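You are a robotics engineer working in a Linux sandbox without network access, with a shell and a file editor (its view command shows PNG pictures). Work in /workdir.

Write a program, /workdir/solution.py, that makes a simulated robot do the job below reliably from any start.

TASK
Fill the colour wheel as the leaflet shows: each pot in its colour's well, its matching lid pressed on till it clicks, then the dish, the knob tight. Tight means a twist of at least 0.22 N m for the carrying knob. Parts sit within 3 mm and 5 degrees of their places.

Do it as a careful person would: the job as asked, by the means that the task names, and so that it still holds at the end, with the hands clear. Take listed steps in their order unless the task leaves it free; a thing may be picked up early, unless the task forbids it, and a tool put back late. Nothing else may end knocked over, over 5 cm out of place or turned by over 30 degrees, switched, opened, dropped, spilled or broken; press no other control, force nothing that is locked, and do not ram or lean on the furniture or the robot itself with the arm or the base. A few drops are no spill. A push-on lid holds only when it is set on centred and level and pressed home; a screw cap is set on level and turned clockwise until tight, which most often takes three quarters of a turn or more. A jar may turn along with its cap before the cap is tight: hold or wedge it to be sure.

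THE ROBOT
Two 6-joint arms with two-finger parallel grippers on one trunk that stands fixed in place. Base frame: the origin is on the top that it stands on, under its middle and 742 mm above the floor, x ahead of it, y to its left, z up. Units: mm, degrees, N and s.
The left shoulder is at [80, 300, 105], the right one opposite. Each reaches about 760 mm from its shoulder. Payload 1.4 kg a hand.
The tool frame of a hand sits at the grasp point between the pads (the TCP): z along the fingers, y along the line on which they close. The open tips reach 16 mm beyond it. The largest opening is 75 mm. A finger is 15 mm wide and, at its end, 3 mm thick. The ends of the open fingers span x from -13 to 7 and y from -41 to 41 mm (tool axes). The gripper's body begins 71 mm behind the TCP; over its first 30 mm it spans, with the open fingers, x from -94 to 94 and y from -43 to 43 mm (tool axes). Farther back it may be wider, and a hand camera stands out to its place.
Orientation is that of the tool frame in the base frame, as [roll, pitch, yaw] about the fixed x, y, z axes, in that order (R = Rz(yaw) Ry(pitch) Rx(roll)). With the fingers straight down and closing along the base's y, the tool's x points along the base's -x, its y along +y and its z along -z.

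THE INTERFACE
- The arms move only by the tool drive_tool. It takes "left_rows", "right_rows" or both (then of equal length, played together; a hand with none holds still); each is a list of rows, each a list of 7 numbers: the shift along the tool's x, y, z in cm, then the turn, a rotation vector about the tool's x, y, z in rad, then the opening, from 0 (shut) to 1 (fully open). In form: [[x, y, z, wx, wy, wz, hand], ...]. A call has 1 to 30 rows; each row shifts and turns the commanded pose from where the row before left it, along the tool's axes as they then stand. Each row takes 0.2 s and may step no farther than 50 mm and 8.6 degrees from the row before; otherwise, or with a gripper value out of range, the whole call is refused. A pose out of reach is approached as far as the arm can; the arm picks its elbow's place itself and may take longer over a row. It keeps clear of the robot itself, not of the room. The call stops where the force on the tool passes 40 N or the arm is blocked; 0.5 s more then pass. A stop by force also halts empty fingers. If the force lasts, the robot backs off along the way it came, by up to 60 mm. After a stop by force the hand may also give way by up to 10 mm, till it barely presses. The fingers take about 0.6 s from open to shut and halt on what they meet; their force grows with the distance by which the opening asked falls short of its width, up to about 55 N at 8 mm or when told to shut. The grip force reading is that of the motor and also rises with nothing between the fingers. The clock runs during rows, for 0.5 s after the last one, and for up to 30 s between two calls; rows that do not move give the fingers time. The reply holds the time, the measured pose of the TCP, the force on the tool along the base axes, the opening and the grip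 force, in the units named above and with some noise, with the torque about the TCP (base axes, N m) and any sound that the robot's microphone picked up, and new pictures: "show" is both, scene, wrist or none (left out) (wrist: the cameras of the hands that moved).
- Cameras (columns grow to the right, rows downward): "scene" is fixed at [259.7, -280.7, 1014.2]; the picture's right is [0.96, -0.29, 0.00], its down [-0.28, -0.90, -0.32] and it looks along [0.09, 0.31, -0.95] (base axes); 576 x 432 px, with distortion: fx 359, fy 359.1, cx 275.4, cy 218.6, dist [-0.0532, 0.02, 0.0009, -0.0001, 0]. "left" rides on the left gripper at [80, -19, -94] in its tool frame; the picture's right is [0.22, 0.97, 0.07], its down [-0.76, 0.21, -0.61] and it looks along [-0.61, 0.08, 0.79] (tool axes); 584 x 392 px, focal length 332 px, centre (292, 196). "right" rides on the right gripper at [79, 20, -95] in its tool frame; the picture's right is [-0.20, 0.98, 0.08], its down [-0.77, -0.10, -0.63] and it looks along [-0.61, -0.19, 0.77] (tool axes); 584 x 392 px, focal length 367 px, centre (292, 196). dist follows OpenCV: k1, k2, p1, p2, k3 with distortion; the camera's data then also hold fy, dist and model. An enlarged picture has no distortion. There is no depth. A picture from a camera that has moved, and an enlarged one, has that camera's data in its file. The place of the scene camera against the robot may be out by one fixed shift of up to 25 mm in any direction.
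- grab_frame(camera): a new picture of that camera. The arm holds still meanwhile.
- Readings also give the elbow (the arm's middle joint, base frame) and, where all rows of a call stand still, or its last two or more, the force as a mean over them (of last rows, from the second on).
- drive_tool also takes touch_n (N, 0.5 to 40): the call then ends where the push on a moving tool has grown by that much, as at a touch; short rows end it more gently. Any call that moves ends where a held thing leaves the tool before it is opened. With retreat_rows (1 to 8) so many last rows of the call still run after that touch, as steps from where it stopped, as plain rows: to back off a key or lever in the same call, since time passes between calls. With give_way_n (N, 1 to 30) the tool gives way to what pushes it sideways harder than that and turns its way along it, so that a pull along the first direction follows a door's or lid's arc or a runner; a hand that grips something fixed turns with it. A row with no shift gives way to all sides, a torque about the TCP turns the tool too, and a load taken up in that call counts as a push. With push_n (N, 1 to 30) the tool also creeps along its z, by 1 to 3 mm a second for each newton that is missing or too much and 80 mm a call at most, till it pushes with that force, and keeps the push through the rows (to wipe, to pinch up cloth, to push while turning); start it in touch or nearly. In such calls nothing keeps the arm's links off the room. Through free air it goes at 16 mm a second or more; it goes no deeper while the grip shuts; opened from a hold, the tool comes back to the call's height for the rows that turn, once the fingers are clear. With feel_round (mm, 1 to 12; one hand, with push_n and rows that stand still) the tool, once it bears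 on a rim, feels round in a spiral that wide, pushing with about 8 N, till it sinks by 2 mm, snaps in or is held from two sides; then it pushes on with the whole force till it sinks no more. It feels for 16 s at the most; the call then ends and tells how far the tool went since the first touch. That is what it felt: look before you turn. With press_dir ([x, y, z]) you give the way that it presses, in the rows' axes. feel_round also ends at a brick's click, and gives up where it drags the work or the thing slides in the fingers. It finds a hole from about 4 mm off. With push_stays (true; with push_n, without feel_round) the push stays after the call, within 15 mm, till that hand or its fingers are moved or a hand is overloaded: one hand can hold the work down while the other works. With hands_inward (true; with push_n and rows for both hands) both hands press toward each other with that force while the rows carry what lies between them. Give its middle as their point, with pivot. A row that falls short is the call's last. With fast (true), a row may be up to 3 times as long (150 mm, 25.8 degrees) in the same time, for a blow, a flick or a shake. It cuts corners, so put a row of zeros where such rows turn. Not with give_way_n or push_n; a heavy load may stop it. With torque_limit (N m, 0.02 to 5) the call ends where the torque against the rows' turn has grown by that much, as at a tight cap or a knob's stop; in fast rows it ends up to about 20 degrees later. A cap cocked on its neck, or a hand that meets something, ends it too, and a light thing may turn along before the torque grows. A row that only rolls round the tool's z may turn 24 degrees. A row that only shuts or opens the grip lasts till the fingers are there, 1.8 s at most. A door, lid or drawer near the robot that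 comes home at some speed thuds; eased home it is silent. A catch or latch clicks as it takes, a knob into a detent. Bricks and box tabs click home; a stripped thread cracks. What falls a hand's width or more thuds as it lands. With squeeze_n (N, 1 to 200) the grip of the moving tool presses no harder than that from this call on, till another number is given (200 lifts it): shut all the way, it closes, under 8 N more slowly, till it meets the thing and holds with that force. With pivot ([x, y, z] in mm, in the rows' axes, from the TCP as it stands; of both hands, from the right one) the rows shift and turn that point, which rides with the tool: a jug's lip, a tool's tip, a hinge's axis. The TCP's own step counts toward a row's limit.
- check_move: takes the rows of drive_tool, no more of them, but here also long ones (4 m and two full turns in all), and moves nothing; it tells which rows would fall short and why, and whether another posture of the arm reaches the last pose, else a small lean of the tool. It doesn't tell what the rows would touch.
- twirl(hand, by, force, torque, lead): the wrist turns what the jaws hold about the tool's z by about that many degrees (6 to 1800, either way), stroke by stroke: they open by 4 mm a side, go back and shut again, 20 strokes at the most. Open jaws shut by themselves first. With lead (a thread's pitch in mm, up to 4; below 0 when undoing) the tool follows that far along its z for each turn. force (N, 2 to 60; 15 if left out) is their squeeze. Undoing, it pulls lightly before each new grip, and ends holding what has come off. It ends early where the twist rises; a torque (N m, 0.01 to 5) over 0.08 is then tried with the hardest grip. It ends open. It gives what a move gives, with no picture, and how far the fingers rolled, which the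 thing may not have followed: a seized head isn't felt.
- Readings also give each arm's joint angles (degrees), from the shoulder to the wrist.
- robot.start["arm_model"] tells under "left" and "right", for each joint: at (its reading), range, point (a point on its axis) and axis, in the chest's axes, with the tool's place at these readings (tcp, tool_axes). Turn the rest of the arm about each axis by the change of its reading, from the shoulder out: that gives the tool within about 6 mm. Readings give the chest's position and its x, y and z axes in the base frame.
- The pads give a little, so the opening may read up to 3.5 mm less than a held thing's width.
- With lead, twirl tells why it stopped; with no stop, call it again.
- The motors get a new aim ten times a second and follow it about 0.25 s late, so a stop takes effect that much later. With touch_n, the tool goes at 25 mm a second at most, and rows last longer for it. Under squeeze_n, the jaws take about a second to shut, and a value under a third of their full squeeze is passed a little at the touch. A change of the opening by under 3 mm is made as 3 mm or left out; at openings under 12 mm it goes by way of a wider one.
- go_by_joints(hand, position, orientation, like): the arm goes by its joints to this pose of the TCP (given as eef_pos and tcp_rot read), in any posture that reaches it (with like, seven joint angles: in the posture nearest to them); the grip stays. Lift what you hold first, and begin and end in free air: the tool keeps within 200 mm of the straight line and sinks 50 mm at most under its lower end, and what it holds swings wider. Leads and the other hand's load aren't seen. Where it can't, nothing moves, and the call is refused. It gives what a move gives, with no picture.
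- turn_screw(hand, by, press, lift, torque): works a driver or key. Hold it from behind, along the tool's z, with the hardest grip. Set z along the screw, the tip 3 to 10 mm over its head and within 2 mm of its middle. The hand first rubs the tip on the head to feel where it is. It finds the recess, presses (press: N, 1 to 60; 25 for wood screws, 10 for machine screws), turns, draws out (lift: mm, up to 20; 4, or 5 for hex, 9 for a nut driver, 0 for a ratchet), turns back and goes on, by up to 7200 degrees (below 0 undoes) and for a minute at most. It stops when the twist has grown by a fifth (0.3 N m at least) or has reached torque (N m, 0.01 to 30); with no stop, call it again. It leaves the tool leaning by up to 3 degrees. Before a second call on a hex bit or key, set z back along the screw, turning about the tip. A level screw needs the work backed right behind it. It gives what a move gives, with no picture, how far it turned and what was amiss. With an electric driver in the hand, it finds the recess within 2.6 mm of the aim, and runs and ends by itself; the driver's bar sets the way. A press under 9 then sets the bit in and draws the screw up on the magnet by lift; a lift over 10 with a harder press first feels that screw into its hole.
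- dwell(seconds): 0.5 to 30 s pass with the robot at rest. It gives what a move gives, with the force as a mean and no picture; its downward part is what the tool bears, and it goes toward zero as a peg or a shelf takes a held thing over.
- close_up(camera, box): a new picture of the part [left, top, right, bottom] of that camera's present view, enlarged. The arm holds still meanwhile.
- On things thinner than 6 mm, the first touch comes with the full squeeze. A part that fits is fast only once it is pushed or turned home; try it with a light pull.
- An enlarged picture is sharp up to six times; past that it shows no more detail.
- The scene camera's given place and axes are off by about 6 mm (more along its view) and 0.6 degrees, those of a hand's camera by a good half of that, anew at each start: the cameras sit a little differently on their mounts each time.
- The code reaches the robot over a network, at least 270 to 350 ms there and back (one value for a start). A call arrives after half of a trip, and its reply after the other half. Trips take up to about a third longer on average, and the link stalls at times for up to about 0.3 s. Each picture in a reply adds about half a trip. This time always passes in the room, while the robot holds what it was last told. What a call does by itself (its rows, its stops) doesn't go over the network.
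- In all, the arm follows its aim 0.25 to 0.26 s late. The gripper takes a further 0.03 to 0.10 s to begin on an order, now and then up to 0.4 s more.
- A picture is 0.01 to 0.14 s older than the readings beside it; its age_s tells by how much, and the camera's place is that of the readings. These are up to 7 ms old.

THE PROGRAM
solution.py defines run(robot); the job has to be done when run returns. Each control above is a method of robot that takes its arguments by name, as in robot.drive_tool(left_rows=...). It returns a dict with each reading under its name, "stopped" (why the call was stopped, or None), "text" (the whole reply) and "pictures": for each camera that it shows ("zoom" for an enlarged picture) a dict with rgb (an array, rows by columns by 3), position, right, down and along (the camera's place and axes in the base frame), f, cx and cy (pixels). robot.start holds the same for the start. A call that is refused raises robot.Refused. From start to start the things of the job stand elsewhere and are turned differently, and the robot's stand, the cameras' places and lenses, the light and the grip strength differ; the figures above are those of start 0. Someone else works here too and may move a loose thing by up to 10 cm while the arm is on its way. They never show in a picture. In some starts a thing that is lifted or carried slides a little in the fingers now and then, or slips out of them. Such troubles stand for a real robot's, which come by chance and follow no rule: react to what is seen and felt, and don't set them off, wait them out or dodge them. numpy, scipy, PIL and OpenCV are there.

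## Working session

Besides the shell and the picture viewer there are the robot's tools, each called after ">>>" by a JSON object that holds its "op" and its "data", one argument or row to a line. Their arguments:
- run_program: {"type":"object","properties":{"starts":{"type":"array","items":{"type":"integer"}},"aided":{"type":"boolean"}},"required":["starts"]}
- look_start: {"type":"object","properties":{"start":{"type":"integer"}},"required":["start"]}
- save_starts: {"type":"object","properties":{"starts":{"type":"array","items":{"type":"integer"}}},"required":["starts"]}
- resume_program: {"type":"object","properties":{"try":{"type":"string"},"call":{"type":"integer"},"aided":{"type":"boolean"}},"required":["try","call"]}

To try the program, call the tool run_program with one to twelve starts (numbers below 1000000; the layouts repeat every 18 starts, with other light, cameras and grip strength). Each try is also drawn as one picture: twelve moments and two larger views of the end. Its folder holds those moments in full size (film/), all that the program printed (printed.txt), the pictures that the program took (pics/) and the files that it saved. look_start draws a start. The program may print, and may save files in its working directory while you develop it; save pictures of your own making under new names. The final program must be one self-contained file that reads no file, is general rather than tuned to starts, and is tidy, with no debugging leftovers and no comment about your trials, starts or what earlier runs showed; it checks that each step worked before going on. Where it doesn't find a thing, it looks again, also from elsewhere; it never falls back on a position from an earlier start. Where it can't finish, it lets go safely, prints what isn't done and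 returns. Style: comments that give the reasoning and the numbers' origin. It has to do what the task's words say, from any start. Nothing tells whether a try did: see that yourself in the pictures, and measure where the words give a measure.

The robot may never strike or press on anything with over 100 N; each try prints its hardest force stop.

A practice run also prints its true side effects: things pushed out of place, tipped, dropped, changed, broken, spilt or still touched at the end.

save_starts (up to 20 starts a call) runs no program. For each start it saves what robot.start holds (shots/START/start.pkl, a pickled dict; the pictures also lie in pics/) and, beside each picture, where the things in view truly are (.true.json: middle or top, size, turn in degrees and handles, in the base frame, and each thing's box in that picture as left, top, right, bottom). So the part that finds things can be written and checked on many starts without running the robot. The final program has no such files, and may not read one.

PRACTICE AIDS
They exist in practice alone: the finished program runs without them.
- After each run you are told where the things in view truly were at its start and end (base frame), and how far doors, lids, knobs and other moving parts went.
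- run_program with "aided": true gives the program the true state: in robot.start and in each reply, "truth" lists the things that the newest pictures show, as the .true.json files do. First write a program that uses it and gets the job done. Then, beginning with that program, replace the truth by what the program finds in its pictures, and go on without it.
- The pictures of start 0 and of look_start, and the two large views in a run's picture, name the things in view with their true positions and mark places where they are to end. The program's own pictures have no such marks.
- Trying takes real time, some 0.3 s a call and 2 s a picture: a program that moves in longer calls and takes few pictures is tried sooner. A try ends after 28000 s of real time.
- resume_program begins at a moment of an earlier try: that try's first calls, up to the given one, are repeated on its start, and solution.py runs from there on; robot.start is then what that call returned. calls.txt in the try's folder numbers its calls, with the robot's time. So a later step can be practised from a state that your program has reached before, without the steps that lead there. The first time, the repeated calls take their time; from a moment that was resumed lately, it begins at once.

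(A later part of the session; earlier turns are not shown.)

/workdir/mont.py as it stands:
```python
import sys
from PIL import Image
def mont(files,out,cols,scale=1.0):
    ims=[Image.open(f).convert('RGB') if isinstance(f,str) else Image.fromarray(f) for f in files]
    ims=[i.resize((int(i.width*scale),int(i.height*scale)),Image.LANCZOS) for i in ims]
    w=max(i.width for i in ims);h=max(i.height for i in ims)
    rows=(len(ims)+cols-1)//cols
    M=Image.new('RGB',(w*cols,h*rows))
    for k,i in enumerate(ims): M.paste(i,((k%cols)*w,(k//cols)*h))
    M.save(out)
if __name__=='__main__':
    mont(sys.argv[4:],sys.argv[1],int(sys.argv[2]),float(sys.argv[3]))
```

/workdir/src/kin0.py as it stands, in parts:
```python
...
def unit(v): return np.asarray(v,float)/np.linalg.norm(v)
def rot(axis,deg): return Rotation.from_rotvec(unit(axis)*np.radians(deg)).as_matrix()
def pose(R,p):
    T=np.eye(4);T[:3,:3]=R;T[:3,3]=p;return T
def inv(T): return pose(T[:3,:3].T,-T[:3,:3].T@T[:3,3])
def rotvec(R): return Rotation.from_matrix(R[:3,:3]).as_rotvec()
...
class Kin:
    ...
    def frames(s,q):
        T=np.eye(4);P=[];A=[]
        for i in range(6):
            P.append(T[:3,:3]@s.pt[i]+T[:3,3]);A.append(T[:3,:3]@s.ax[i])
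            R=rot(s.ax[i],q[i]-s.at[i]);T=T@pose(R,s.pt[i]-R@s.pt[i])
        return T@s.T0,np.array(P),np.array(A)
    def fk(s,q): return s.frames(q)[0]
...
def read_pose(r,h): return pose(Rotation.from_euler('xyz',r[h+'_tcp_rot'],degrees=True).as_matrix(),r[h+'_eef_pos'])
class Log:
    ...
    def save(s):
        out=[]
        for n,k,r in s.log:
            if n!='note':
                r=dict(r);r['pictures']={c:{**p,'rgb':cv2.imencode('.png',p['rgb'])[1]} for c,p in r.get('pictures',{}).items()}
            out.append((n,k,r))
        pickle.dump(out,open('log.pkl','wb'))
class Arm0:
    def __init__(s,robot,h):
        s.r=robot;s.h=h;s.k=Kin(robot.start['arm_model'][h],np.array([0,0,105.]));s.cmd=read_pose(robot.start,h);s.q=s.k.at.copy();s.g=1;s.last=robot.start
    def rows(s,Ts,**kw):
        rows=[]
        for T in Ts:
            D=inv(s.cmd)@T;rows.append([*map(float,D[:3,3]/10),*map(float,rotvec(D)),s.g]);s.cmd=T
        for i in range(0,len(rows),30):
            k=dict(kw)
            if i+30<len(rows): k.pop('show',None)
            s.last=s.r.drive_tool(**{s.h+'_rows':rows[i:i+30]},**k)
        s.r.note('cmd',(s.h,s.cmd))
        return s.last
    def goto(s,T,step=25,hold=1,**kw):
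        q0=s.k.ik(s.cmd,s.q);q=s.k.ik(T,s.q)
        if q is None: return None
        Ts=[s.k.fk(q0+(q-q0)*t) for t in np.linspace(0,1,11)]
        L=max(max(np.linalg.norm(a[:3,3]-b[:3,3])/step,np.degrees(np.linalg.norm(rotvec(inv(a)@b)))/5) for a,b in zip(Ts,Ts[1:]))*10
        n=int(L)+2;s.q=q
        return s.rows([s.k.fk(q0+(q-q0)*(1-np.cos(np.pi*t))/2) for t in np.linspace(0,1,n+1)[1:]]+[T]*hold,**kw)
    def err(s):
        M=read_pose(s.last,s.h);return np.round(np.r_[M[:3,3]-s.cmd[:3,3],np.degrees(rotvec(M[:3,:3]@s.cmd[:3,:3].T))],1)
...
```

View /workdir/tmp/a.png

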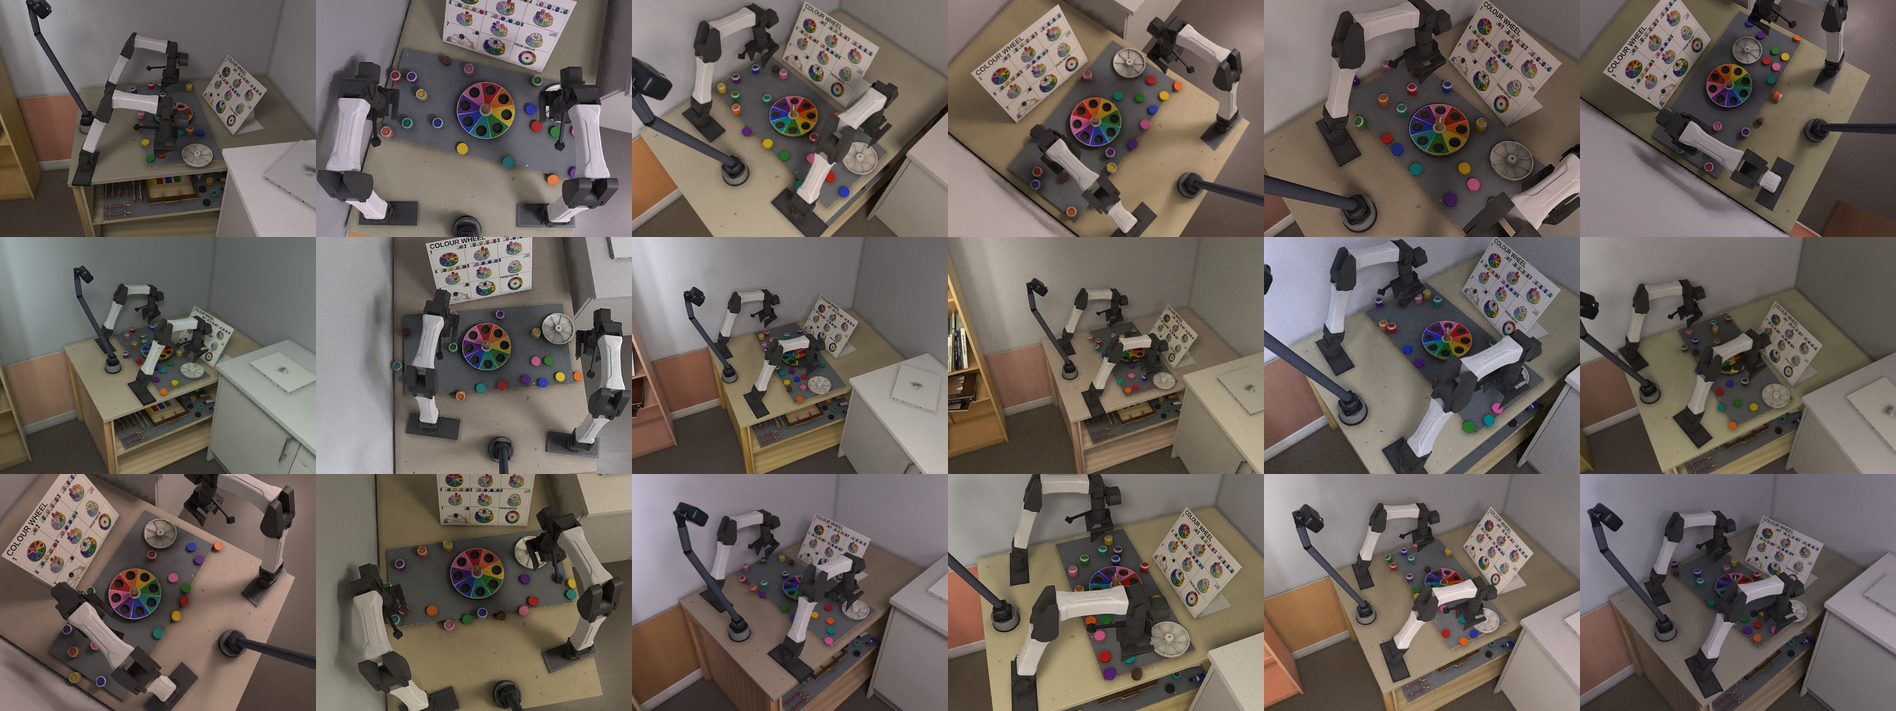

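```bash
cd /workdir; cat >> src/kin0.py <<'E'
def campose(p):
    U,_,V=np.linalg.svd(np.c_[p['right'],p['down'],p['along']]);return pose(U@V,p['position'])
def proj(p,X,C=None):
    C=campose(p) if C is None else C
    Y=(np.asarray(X,float)-C[:3,3])@C[:3,:3];x=Y[...,:2]/Y[...,2:]
    if 'dist' in p:
        r2=(x**2).sum(-1,keepdims=True);x=x*(1+p['dist'][0]*r2+p['dist'][1]*r2*r2)
    return x*p['f']+[p['cx'],p['cy']]
def zoom_at(robot,X,size):
    p=robot.start['pictures']['scene'];u=proj(p,X);w=size/2*p['f']/np.linalg.norm(np.array(X)-p['position'])
    return robot.close_up(camera='scene',box=[int(max(0,u[0]-w)),int(max(0,u[1]-w*.75)),int(min(575,u[0]+w)),int(min(431,u[1]+w*.75))])
E
cat > exp/e2.py <<'E'
def run(robot):
    robot=Log(robot)
    try: go(robot)
    finally: robot.save()
def go(robot):
    W=np.array([491,71,25.]);rng=np.random.default_rng(0)
    A={h:Arm0(robot,h) for h in ('left','right')}
    a=A['right'];sc=robot.start['pictures']['scene']['position']
    p=np.array([480,-120,300.]);v=unit(sc-p);z=unit(np.cross(v,np.cross([.9,.4,0],v)))
    for y in (v,-v,np.cross(z,-v)):
        T=pose(np.c_[np.cross(y,z),y,z],p+z*80)
        if a.goto(T) is None: print('no');continue
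        zoom_at(robot,p-z*30,400);zoom_at(robot,p+z*30,220)
    a.goto(a.k.fk(a.k.at+[0,-30,30,-20,0,0]))
    a=A['left'];a.goto(a.k.fk(a.k.at+[0,-30,30,-20,0,0]))
    zoom_at(robot,W,300)
    for h,a in A.items():
        p=robot.start['pictures'][h];X=inv(read_pose(robot.start,h))@campose(p)
        ring=W+np.array([[np.cos(t),np.sin(t),0] for t in np.arange(8)*np.pi/4])*100
        Q=[]
        while len(Q)<14:
            q=rng.uniform([5,-10,20,30,45,-110],[70,70,110,86,135,110]);T=a.k.fk(q);C=T@X
            if T[2,3]<150 or C[2,3]<160 or np.linalg.norm(C[:3,3]-W)>380 or (W-C[:3,3])@C[:3,2]<100: continue
            u=proj(p,ring,C)
            if u.min()<5 or u[:,0].max()>580 or u[:,1].max()>260: continue
            Q.append(q)
        Q.sort(key=lambda q:q[5])
        for q in Q:
            q0=a.q
            if min(a.k.fk(q0+(q-q0)*t)[2,3] for t in np.linspace(0,1,9))<140: a.goto(a.k.fk((q+q0)/2-[0,12,0,0,0,0]))
            r=a.goto(a.k.fk(q),hold=2,show='wrist');print(h,np.round(q),a.err(),r['stopped'])
        a.goto(a.k.fk(a.k.at+[0,-30,30,-20,0,0]))
E
cat src/kin0.py exp/e2.py > solution.py
```

```text
(no output)
```

>>> {"op": "run_program", "data": {
  "starts": [10,28]
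}}

```text
start 10: the program ran to its end; ended at 132 s after 41 calls; force stops 0; side effects: none; picture: runs/006_start10/film.png
truly, at the start (base frame, mm): red paint pot middle [331.0, 268.0, 22.0], turned -77.0 degrees; orange paint pot middle [310.0, 305.0, 22.0], turned -178.0 degrees; yellow paint pot middle [592.0, 368.0, 22.0], turned 160.0 degrees; green paint pot middle [636.0, -65.0, 22.0], turned -78.0 degrees; teal paint pot middle [604.0, 297.0, 22.0], turned 24.0 degrees; purple paint pot middle [368.0, 451.0, 22.0], turned 110.0 degrees; pink paint pot middle [539.0, 365.0, 22.0], turned -172.0 degrees; mixing dish middle [589.0, -218.0, 16.0], turned -138.0 degrees; red pot lid middle [475.0, -73.0, 11.0], turned -83.0 degrees; green pot lid middle [314.0, -295.0, 7.0], turned 4.0 degrees; teal pot lid middle [388.0, -318.0, 11.0], turned -162.0 degrees; blue pot lid middle [325.0, 131.0, 11.0], turned 147.0 degrees; purple pot lid middle [325.0, 43.0, 11.0], turned 125.0 degrees; pink pot lid middle [447.0, -299.0, 11.0], turned 62.0 degrees; carrying knob middle [459.0, 387.0, 18.0], turned -76.0 degrees; wheel base middle [491.0, 71.0, 53.0], turned -87.0 degrees
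truly, at the end (base frame, mm): red paint pot middle [331.0, 268.0, 22.0], turned -77.0 degrees; orange paint pot middle [310.0, 305.0, 22.0], turned -178.0 degrees; yellow paint pot middle [592.0, 368.0, 22.0], turned 160.0 degrees; green paint pot middle [636.0, -65.0, 22.0], turned -78.0 degrees; teal paint pot middle [604.0, 297.0, 22.0], turned 24.0 degrees; blue paint pot middle [581.0, 436.0, 22.0], turned 62.0 degrees; purple paint pot middle [368.0, 451.0, 22.0], turned 110.0 degrees; pink paint pot middle [539.0, 365.0, 22.0], turned -172.0 degrees; mixing dish middle [589.0, -218.0, 16.0], turned -138.0 degrees; red pot lid middle [475.0, -73.0, 11.0], turned -83.0 degrees; yellow pot lid middle [334.0, -149.0, 11.0], turned -30.0 degrees; green pot lid middle [314.0, -295.0, 7.0], turned 4.0 degrees; teal pot lid middle [388.0, -318.0, 11.0], turned -162.0 degrees; blue pot lid middle [325.0, 131.0, 11.0], turned 147.0 degrees; purple pot lid middle [325.0, 43.0, 11.0], turned 125.0 degrees; pink pot lid middle [447.0, -299.0, 11.0], turned 62.0 degrees
no
left [ 16.  -1.  97.  46.  90. -85.] [-2.9 -0.9 -3.1 -0.6  1.   0.3] None
left [ 21.  -8. 108.  45.  93. -50.] [-1.1  0.3 -2.7  0.2  0.8 -0.9] None
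left [ 22.  -6. 104.  58.  74. -48.] [ 3.2  0.8 -2.   0.7 -1.  -0.1] None
left [ 45.  18.  65.  79. 125. -46.] [-0.1 -1.4 -2.2 -0.7  0.5 -0.6] None
left [ 39.   3.  95.  68.  85. -32.] [-0.5  1.9 -0.7  1.2  0.  -0.7] None
left [ 19.   2.  93.  63.  76. -24.] [-1.8  3.2 -1.1  0.9  0.3 -0.4] None
left [ 45.   5.  97.  59. 115. -14.] [-0.8  0.5 -0.1 -0.1  0.7 -0.4] None
left [ 45.  10.  81.  80. 117.   5.] [-1.  -3.6 -1.2 -0.4  0.4 -0.5] None
left [28.  9. 88. 64. 84. 16.] [-0.6  1.7 -1.6  0.9  0.1 -0.3] None
left [35. 13. 80. 63. 84. 46.] [ 0.1  2.6 -2.   0.8  0.  -0.4] None
left [ 11.  -4. 104.  48.  58.  62.] [-0.8  0.2 -2.9  1.   0.2 -0.1] None
left [13. 18. 70. 59. 57. 73.] [ 1.9  0.9 -1.3  0.6 -1.   0.1] None
left [ 43.   6.  92.  65. 106.  74.] [ 1.  -5.8 -0.8 -0.5 -0.1 -0.6] None
left [ 41.  24.  61.  84.  94. 106.] [ 2.   0.3  1.   0.1 -0.8 -0.6] None
right [ 62.  39.  58.  74. 130. -56.] [-1.1  0.9 -1.9  0.5  0.5 -0.2] None
right [ 29.   5.  99.  40.  59. -45.] [-0.1 -1.2 -2.1 -0.6 -0.1  0.1] None
right [ 33.  33.  54.  70.  75. -45.] [ 1.6  0.6  1.8  0.6 -0.4  0.7] None
right [ 30.  19.  75.  76.  53. -41.] [ 1.6 -1.1 -2.4 -0.5 -0.6  0.4] None
right [ 31.  40.  38.  80.  85. -26.] [-0.2  0.4  1.   0.5 -0.3  0.7] None
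right [ 40.  19.  69.  74.  83. -11.] [ 0.1 -1.9 -1.4 -0.6  0.2  0.4] None
right [ 51.  10.  85.  56. 106.  -7.] [-1.3 -0.8 -1.7 -0.5  0.6  0.6] None
right [32. 19. 68. 68. 65.  7.] [ 2.1 -1.1 -0.4 -0.1 -0.7  0.3] None
right [ 61.  34.  43.  79. 104.  22.] [ 0.5  1.7  0.1  0.6 -0.   0.7] None
right [40. 15. 74. 63. 86. 23.] [-0.3 -1.9 -2.3 -0.8  0.1  0.4] None
right [39. 40. 36. 79. 82. 27.] [ 0.2  0.1  3.1 -0.2 -1.   0.5] None
right [ 62.  44.  31.  85. 110.  36.] [0.2 4.1 0.3 0.7 0.1 0.7] None
right [ 41.  22.  67.  49.  92. 102.] [-0.6 -0.7 -3.7 -1.1  0.4  0.4] None
right [ 17.   9. 108.  41.  46. 106.] [ 1.4 -1.  -2.3 -0.6  0.1  0.2] None

start 28: the program ran to its end; ended at 114 s after 33 calls; force stops 0; side effects: none; picture: runs/006_start28/film.png
truly, at the start (base frame, mm): red paint pot middle [331.0, 268.0, 22.0], turned -77.0 degrees; orange paint pot middle [310.0, 305.0, 22.0], turned -178.0 degrees; yellow paint pot middle [592.0, 368.0, 22.0], turned 160.0 degrees; green paint pot middle [636.0, -65.0, 22.0], turned -78.0 degrees; teal paint pot middle [604.0, 297.0, 22.0], turned 24.0 degrees; purple paint pot middle [368.0, 451.0, 22.0], turned 110.0 degrees; pink paint pot middle [539.0, 365.0, 22.0], turned -172.0 degrees; mixing dish middle [589.0, -218.0, 16.0], turned -138.0 degrees; red pot lid middle [475.0, -73.0, 11.0], turned -83.0 degrees; green pot lid middle [314.0, -295.0, 7.0], turned 4.0 degrees; teal pot lid middle [388.0, -318.0, 11.0], turned -162.0 degrees; blue pot lid middle [325.0, 131.0, 11.0], turned 147.0 degrees; purple pot lid middle [325.0, 43.0, 11.0], turned 125.0 degrees; pink pot lid middle [447.0, -299.0, 11.0], turned 62.0 degrees; carrying knob middle [459.0, 387.0, 18.0], turned -76.0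 degrees; wheel base middle [491.0, 71.0, 53.0], turned -87.0 degrees
truly, at the end (base frame, mm): red paint pot middle [331.0, 268.0, 22.0], turned -77.0 degrees; orange paint pot middle [310.0, 305.0, 22.0], turned -178.0 degrees; yellow paint pot middle [592.0, 368.0, 22.0], turned 160.0 degrees; green paint pot middle [636.0, -65.0, 22.0], turned -78.0 degrees; teal paint pot middle [604.0, 297.0, 22.0], turned 24.0 degrees; blue paint pot middle [581.0, 436.0, 22.0], turned 62.0 degrees; purple paint pot middle [368.0, 451.0, 22.0], turned 110.0 degrees; pink paint pot middle [539.0, 365.0, 22.0], turned -172.0 degrees; mixing dish middle [589.0, -218.0, 16.0], turned -138.0 degrees; red pot lid middle [475.0, -73.0, 11.0], turned -83.0 degrees; yellow pot lid middle [334.0, -149.0, 11.0], turned -30.0 degrees; green pot lid middle [314.0, -295.0, 7.0], turned 4.0 degrees; teal pot lid middle [388.0, -318.0, 11.0], turned -162.0 degrees; blue pot lid middle [325.0, 131.0, 11.0], turned 147.0 degrees; purple pot lid middle [325.0, 43.0, 11.0], turned 125.0 degrees; pink pot lid middle [447.0, -299.0, 11.0], turned 62.0 degrees
no
no
no
left [ 16.  -1.  97.  46.  90. -85.] [-3.4  0.9 -2.5 -0.5  0.8  0.2] None
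left [ 22.  -6. 104.  58.  74. -48.] [ 3.6  1.   0.3  0.5 -1.  -0.3] None
left [ 45.  18.  65.  79. 125. -46.] [ 0.4 -2.4 -0.2 -0.6  0.4 -0.6] None
left [ 39.   3.  95.  68.  85. -32.] [-0.3  1.  -0.8  0.8  0.2 -0.3] None
left [ 19.   2.  93.  63.  76. -24.] [-0.8  2.3 -2.1  0.9  0.3 -0.5] None
left [ 45.   5.  97.  59. 115. -14.] [-1.5  0.2  0.1 -0.1  0.8 -0.4] None
left [ 45.  10.  81.  80. 117.   5.] [-0.1 -2.1 -0.4 -0.6  0.3 -0.7] None
left [28.  9. 88. 64. 84. 16.] [-0.5  1.8 -0.4  0.9  0.2 -0.3] None
left [ 40.   1.  89.  74. 111.  35.] [ 0.3 -2.8 -1.1 -0.3  0.3 -0.6] None
left [35. 13. 80. 63. 84. 46.] [-2.1  2.7 -1.2  1.   0.3 -0.4] None
left [ 11.  -4. 104.  48.  58.  62.] [-1.   0.8 -3.2  1.1  0.2 -0.1] None
left [13. 18. 70. 59. 57. 73.] [ 1.6  0.2  0.1  0.6 -1.1  0.1] None
left [ 43.   6.  92.  65. 106.  74.] [ 0.6 -3.2 -0.9 -0.4 -0.1 -0.7] None
left [ 41.  24.  61.  84.  94. 106.] [ 1.8 -1.   0.1  0.1 -0.7 -0.5] None
right [  21.   17.   82.   58.   68. -102.] [-1.5 -2.5 -0.4 -0.5  0.6 -1. ] None
right [ 40.   7.  96.  30. 104. -96.] [-0.4  0.9 -3.2 -0.6  0.8  0.5] None
right [ 47.  14.  79.  76. 111. -93.] [ 0.3  1.  -0.4  0.2  0.2  0.5] None
right [ 55.   9.  96.  59. 123. -81.] [-0.   1.  -2.3 -0.4  0.8  0.5] None
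right [ 31.   6.  93.  48.  84. -76.] [-1.4 -1.5 -3.4 -0.9  0.3  0.4] None
right [ 59.  21.  75.  55. 134. -73.] [ 0.4  2.  -0.3  0.4  0.3  0.4] None
right [ 27.  25.  66.  62.  92. -44.] [ 1.1  0.1  1.8 -0.5 -0.7  0.3] None
right [ 49.  29.  54.  79. 122. -40.] [-0.4  1.8  0.5  0.4  0.4  0.5] None
right [ 64.  33.  64.  85. 131. -38.] [-0.1  1.4  0.   0.6  0.4  0.2] None
right [ 52.  24.  75.  66. 122. -36.] [ 0.6 -0.9 -1.5 -1.1  0.2  0.2] None
right [ 40.  19.  69.  74.  83. -11.] [ 1.5  0.4 -3.2 -0.3 -0.3  0.6] None
right [38. 49. 27. 80. 71. 47.] [ 1.4 -0.4 -0.  -0.2 -0.8  0.4] None
right [ 60.  49.  22.  75. 109.  80.] [-0.7  1.8  2.1  0.5  0.   0.7] None
right [47. 18. 83. 50. 81. 91.] [-0.7 -1.4 -4.  -0.9 -0.2  0.2] None
```

```bash
cd /workdir; ls runs/006_start10 runs/006_start10/pics | grep -v json | tr '\n' ' '; python3 mont.py tmp/a.png 3 1 runs/006_start10/pics/*zoom.png runs/006_start28/pics/*zoom.png $(ls runs/006_start10/pics/*left.png | sed -n '3p;8p') $(ls runs/006_start28/pics/*right.png | sed -n '8p')
```

```text
runs/006_start10: calls.txt film film.png log.pkl pics printed.txt solution.py  runs/006_start10/pics: 000_left.png 000_right.png 000_scene.png 004_zoom.png 005_zoom.png 008_zoom.png 009_zoom.png 013_zoom.png 014_left.png 016_left.png 017_left.png 019_left.png 020_left.png 022_left.png 023_left.png 025_left.png 026_left.png 028_left.png 029_left.png 031_left.png 032_left.png 034_left.png 037_right.png 040_right.png 042_right.png 043_right.png 045_right.png 046_right.png 048_right.png 049_right.png 051_right.png 052_right.png 054_right.png 055_right.png 056_right.png 058_right.png 
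```

View /workdir/tmp/a.png

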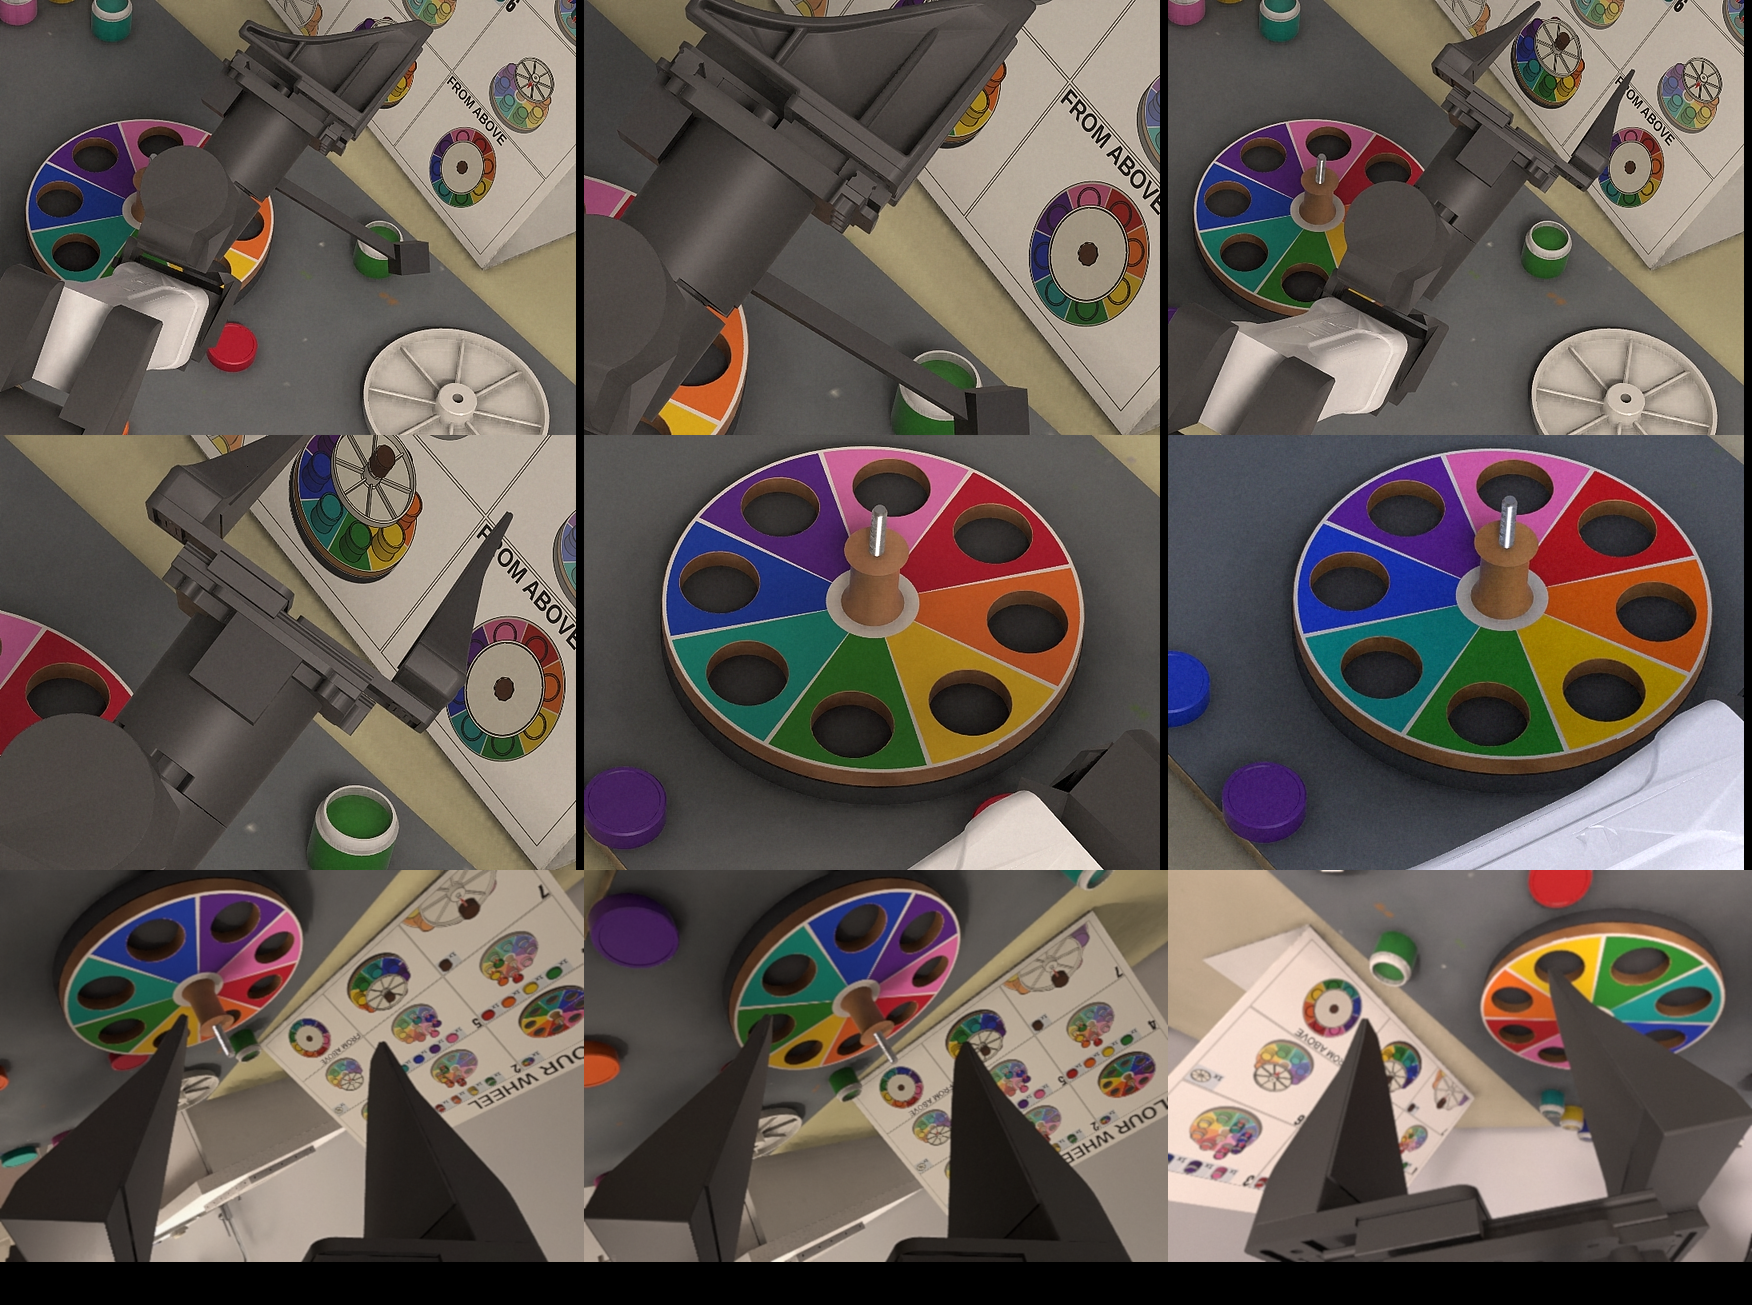

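```bash
cd /workdir; cat > tools.py <<'E'
import pickle,cv2,numpy as np
from mont import mont
def load(d):
    L=pickle.load(open(f'/workdir/runs/{d}/log.pkl','rb'))
    for n,k,r in L:
        if n!='note':
            for p in r['pictures'].values(): p['rgb']=cv2.imdecode(p['rgb'],1)
    return L
E
cat > tmp/t1.py <<'E'
import sys;sys.path[:0]=['/workdir','/workdir/src']
from tools import *;from kin0 import *
L=load('006_start10');outs=[];k=0
for n,kw,r in L:
    if n=='drive_tool': T=read_pose(r,'right')
    if n=='close_up':
        p=r['pictures']['zoom'];k+=1
        if k in(1,3):
            a,b=np.meshgrid(np.arange(-130,130,1/3),np.arange(40,-220,-1/3))
            X=np.stack([a,0*a+(np.sign((p['position']-T[:3,3])@T[:3,1])*40),b],-1) if k==1 else np.stack([0*a-40,a,b],-1)
            u=proj(p,X@T[:3,:3].T+T[:3,3]).astype('f4');im=cv2.remap(p['rgb'],u[...,0],u[...,1],1)
            im=(255*(im/255)**.7).astype('u1')
            for x in range(-120,130,20): cv2.line(im,((x+130)*3,0),((x+130)*3,780),(0,255,255) if x==0 else (0,140,140));cv2.putText(im,str(x),((x+130)*3,775),0,.4,(255,255,0))
            for z in range(-200,40,20): cv2.line(im,(0,(40-z)*3),(780,(40-z)*3),(0,255,255) if z==0 else (0,140,140));cv2.putText(im,str(z),(0,(40-z)*3),0,.4,(255,255,0))
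            outs.append(im)
mont(outs,'tmp/a.png',2)
st=L[0][2]
for h in('left','right'):
    K=Kin(st['arm_model'][h],np.array([0,0,105.]));F,P,A=K.frames(np.array([0,0,90,90,90,0.]));print(np.round(P,1),np.round(A,3),np.round(F,3))
    E=[]
    for n,kw,r in L:
        if n=='drive_tool':
            F=K.fk(np.array(r[h+'_joint angles'])[J]);M=read_pose(r,h);E.append(np.r_[F[:3,3]-M[:3,3],np.degrees(rotvec(inv(F)@M))])
    print(np.round(np.mean(E,0),2),np.round(np.std(E,0),2))
E
python3 tmp/t1.py
```

```text
[[ 60.  300.   64.1]
 [ 80.  300.  105. ]
 [ 80.  300.  369.1]
 [325.  300.  429. ]
 [364.5 300.  355. ]
 [325.  300.  319.7]] [[ 0.  0. -1.]
 [-0.  1.  0.]
 [-0.  1. -0.]
 [-0.  1. -0.]
 [ 1.  0. -0.]
 [ 0. -0.  1.]] [[ -1.     -0.     -0.    280.931]
 [ -0.      1.      0.    300.015]
 [  0.      0.     -1.    188.738]
 [  0.      0.      0.      1.   ]]
[-0.19  0.06 -0.15  0.01 -0.05 -0.04] [0.3  0.16 0.18 0.03 0.07 0.06]
[[  60.  -300.    64.1]
 [  80.  -300.   105. ]
 [  79.9 -299.9  369.1]
 [ 324.9 -300.   429. ]
 [ 364.4 -300.   355. ]
 [ 325.  -300.   319.7]] [[ 0.  0.  1.]
 [-0.  1.  0.]
 [-0.  1. -0.]
 [-0.  1. -0.]
 [-1. -0.  0.]
 [ 0. -0. -1.]] [[  -1.      -0.      -0.     281.012]
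 [  -0.       1.      -0.    -299.969]
 [   0.      -0.      -1.     188.742]
 [   0.       0.       0.       1.   ]]
[-0.14 -0.07  0.2  -0.   -0.    0.  ] [0.23 0.21 0.31 0.06 0.03 0.03]
```

View /workdir/tmp/a.png

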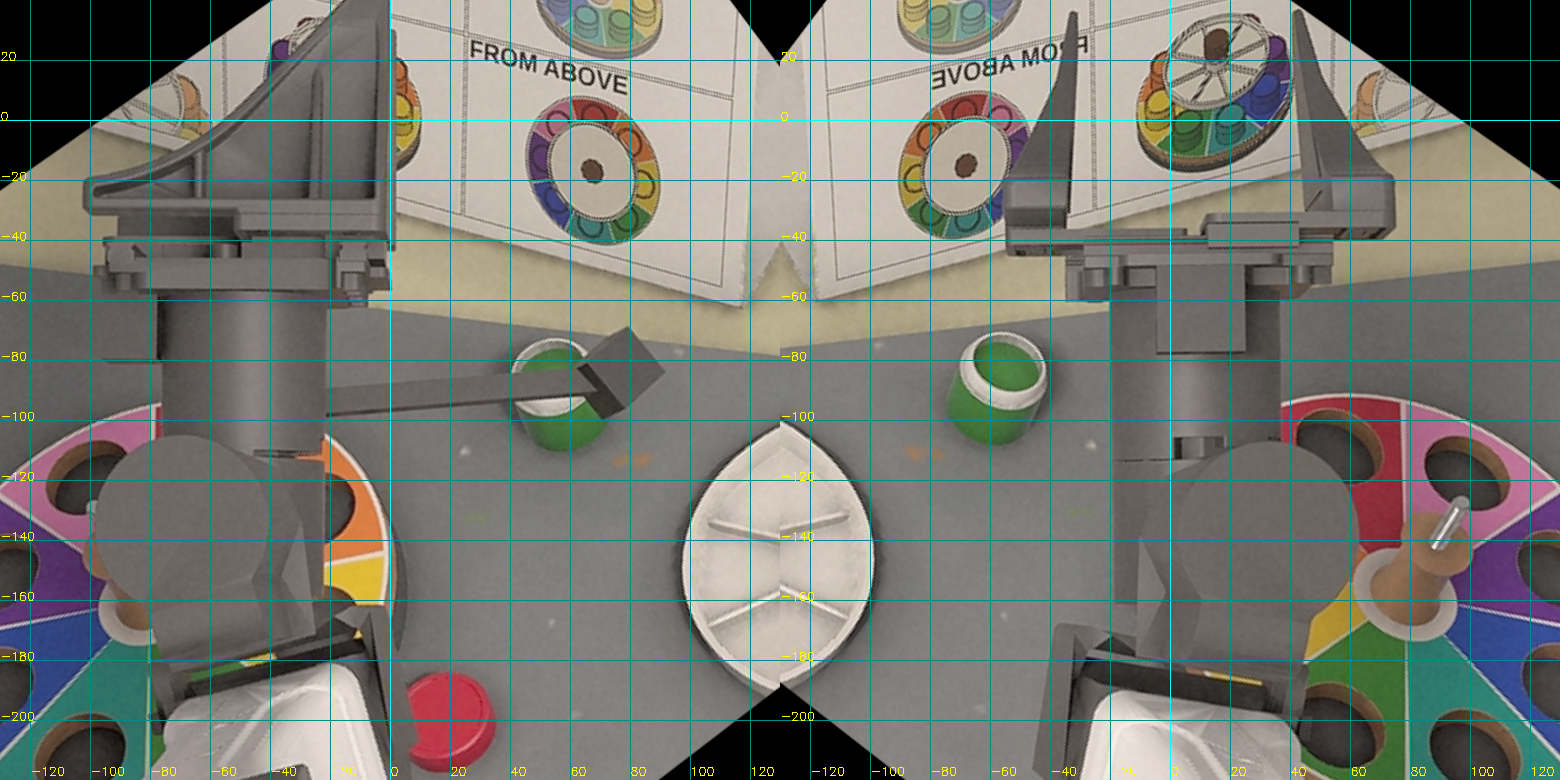

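```bash
cd /workdir
cat > tmp/t2.py <<'E'
import sys;sys.path[:0]=['/workdir','/workdir/src']
from tools import *;from kin0 import *
HUES=np.array([352,22,47,115,172,228,275,328.])
def topview(p,o,yaw,xs,ys,z):
    a,b=np.meshgrid(xs,ys);X=np.stack([a,b,0*a],-1)@rot([0,0,1],yaw).T+[o[0],o[1],z]
    u=proj(p,X).astype('f4');return cv2.remap(p['rgb'],u[...,0],u[...,1],1)
def huevec(im):
    h=cv2.cvtColor(im.astype('f4')/255,cv2.COLOR_RGB2HSV);w=np.clip((h[...,1]-.25)/.2,0,1)*(h[...,2]>.08)
    return np.stack([w*np.cos(np.radians(h[...,0])),w*np.sin(np.radians(h[...,0]))],-1).astype('f4')
def findwheel(p):
    xs=np.arange(150,800,3.);ys=np.arange(-300,400,3.);H=huevec(topview(p,[0,0],0,xs,ys,35))
    a,b=np.meshgrid(*[np.arange(-108,109,3.)]*2);best=(0,)
    for yaw in range(0,360,3):
        t=(yaw-np.degrees(np.arctan2(b,a)));k=np.round(t/45).astype(int);r=np.hypot(a,b);d=np.radians(t-45*k)
        m=(r>25)&(r<107)&(np.hypot(r*np.cos(d)-81,r*np.sin(d))>21);h=np.radians(HUES[k%8])
        T=np.stack([m*np.cos(h),m*np.sin(h)],-1);T-=m[...,None]*T[m].mean(0)
        S=cv2.matchTemplate(H,T.astype('f4'),cv2.TM_CCORR)/m.sum();j,i=np.unravel_index(S.argmax(),S.shape)
        best=max(best,(S.max(),xs[i+36],ys[j+36],yaw))
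    return best
if __name__=='__main__':
  outs=[];res={}
  for s in range(18):
    c=[]
    for k in(s,s+18):
        p=pickle.load(open(f'shots/{k}/start.pkl','rb'))['pictures']['scene'];c.append((findwheel(p),k,p))
    b,k,p=max(c,key=lambda c:c[0]);print(s,k,np.round(b,2),round(np.hypot(b[1]-60,b[2]-300)),round(np.hypot(b[1]-60,b[2]+300)))
    res[s]=b
    im=topview(p,[0,0],-90,np.arange(-700,600,3.5),np.arange(950,0,-3.5),8);outs.append(im)
  mont(outs,'tmp/a.png',5);pickle.dump(res,open('tmp/wheels.pkl','wb'))
E
python3 tmp/t2.py
```

```text
0 0 [  0.89 483.   108.    12.  ] 465 588
1 19 [  0.92 462.   -57.   348.  ] 538 470
2 20 [  0.88 381.    30.   357.  ] 419 460
3 3 [  0.91 477.   105.     9.  ] 460 581
4 4 [  0.9 372.  105.    6. ] 368 511
5 23 [  0.88 453.    -3.   357.  ] 496 493
6 24 [  0.37 336.    33.     0.  ] 384 433
7 7 [  0.91 438.   108.    12.  ] 424 556
8 26 [  0.56 528.    24.   354.  ] 543 569
9 9 [  0.9 456.   33.    0. ] 478 517
10 28 [  0.92 528.    87.     3.  ] 514 607
11 11 [ 3.60e-01  4.44e+02 -9.30e+01  3.51e+02] 549 436
12 30 [  0.87 423.   120.    12.  ] 405 555
13 31 [  0.89 501.   -69.   348.  ] 575 498
14 14 [  0.52 453.    24.     0.  ] 480 509
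15 15 [  0.88 471.    63.     6.  ] 474 548
16 16 [  0.91 471.    42.     6.  ] 485 535
17 17 [  0.79 459.   129.    12.  ] 434 586
```

View /workdir/tmp/a.png

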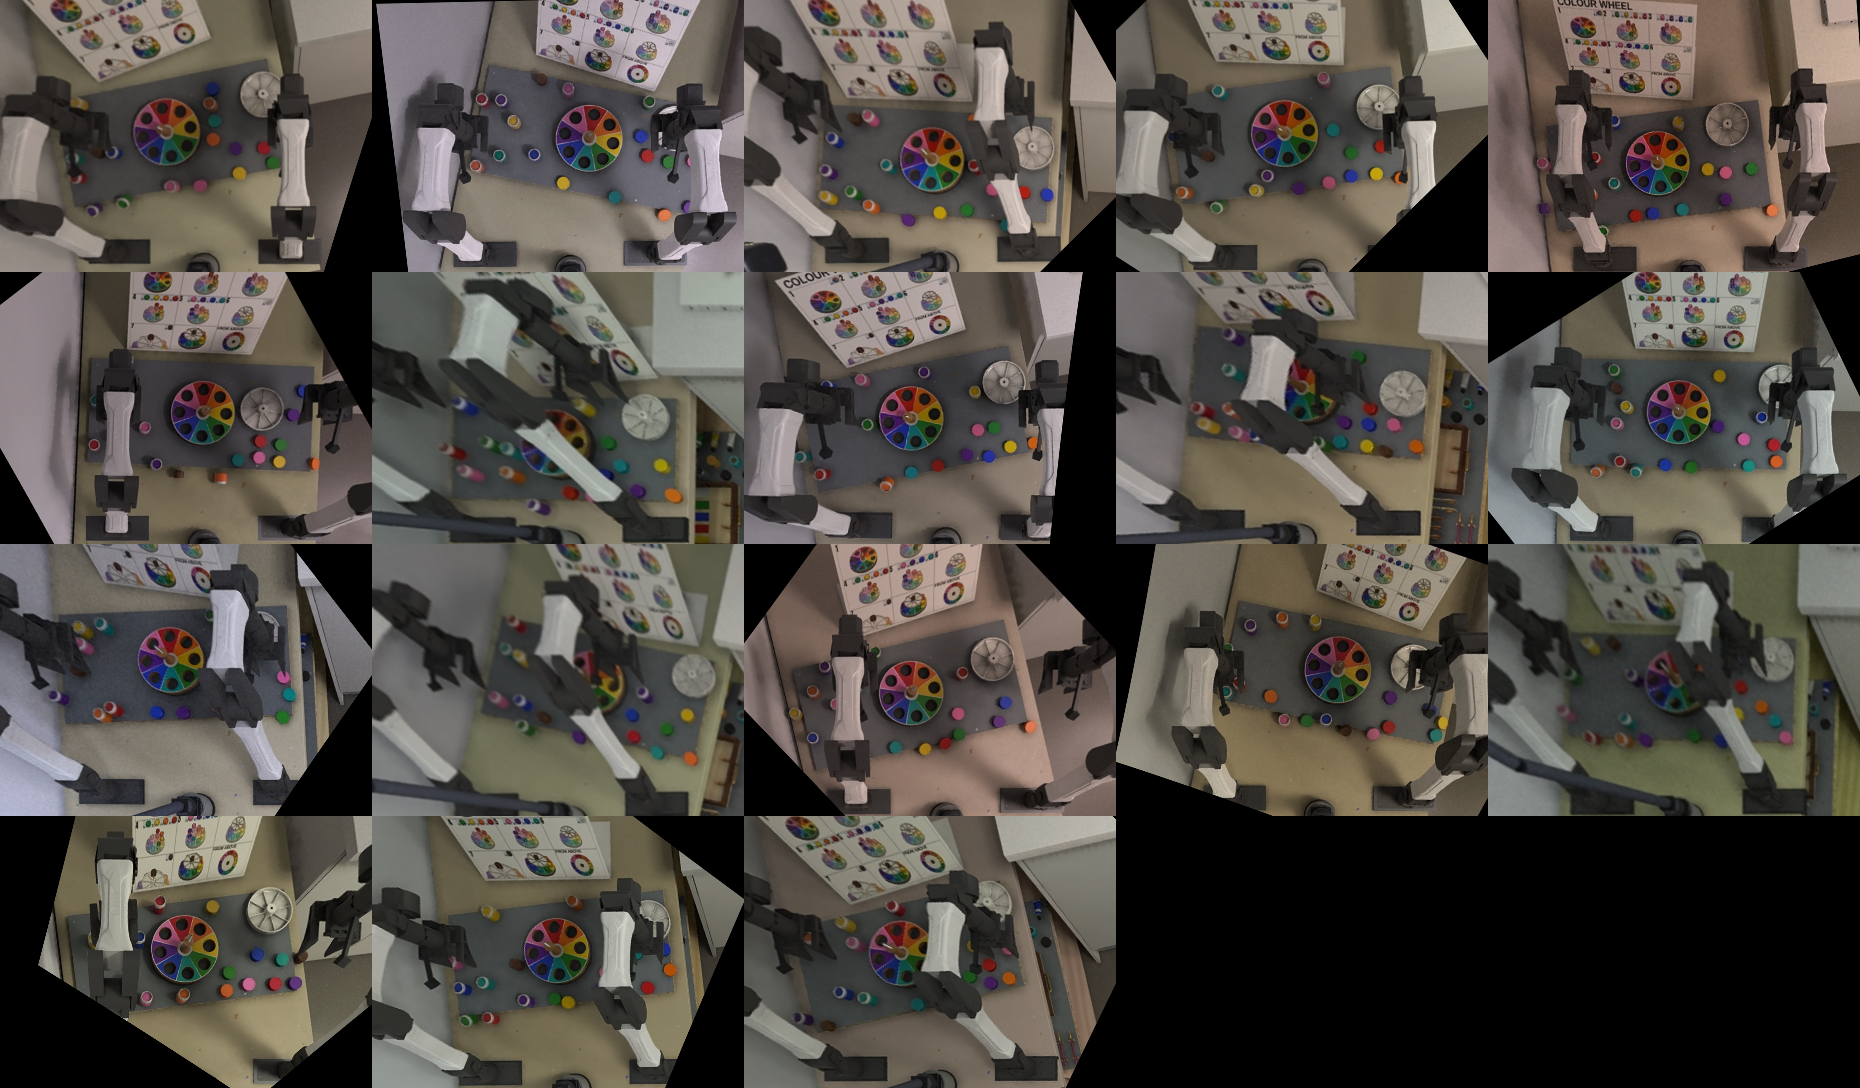

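```bash
cd /workdir; cat > tmp/t3.py <<'E'
import sys,json;sys.path[:0]=['/workdir','/workdir/src']
from tools import *
outs=[];names='red orange yellow green teal blue purple pink'.split();C={n:[] for n in names}
for s in range(36):
  st=pickle.load(open(f'shots/{s}/start.pkl','rb'))
  for h in('left','right'):
    im=st['pictures'][h]['rgb']
    for t in json.load(open(f'shots/{s}/pics/000_{h}.true.json'))['things']:
        b=t.get('box')
        if b and b[0]>2 and b[1]>2 and b[2]<582 and b[3]<200 and b[2]-b[0]>45 and b[2]-b[0]<130:
            c=((b[0]+b[2])/2,(b[1]+b[3])/2);cr=cv2.getRectSubPix(im,(110,110),(int(c[0])+.5,int(c[1])+.5))
            cr=cv2.resize(cr,None,fx=1.7,fy=1.7,interpolation=cv2.INTER_CUBIC);cv2.putText(cr,f'{s}{h[0]}',(0,12),0,.45,(255,255,255));outs.append((t['name'],cr))
outs.sort(key=lambda o:o[0]);print(len(outs))
mont([o[1] for o in outs[::max(1,len(outs)//50)]][:60],'tmp/a.png',10)
E
python3 tmp/t3.py
```

```text
92
```

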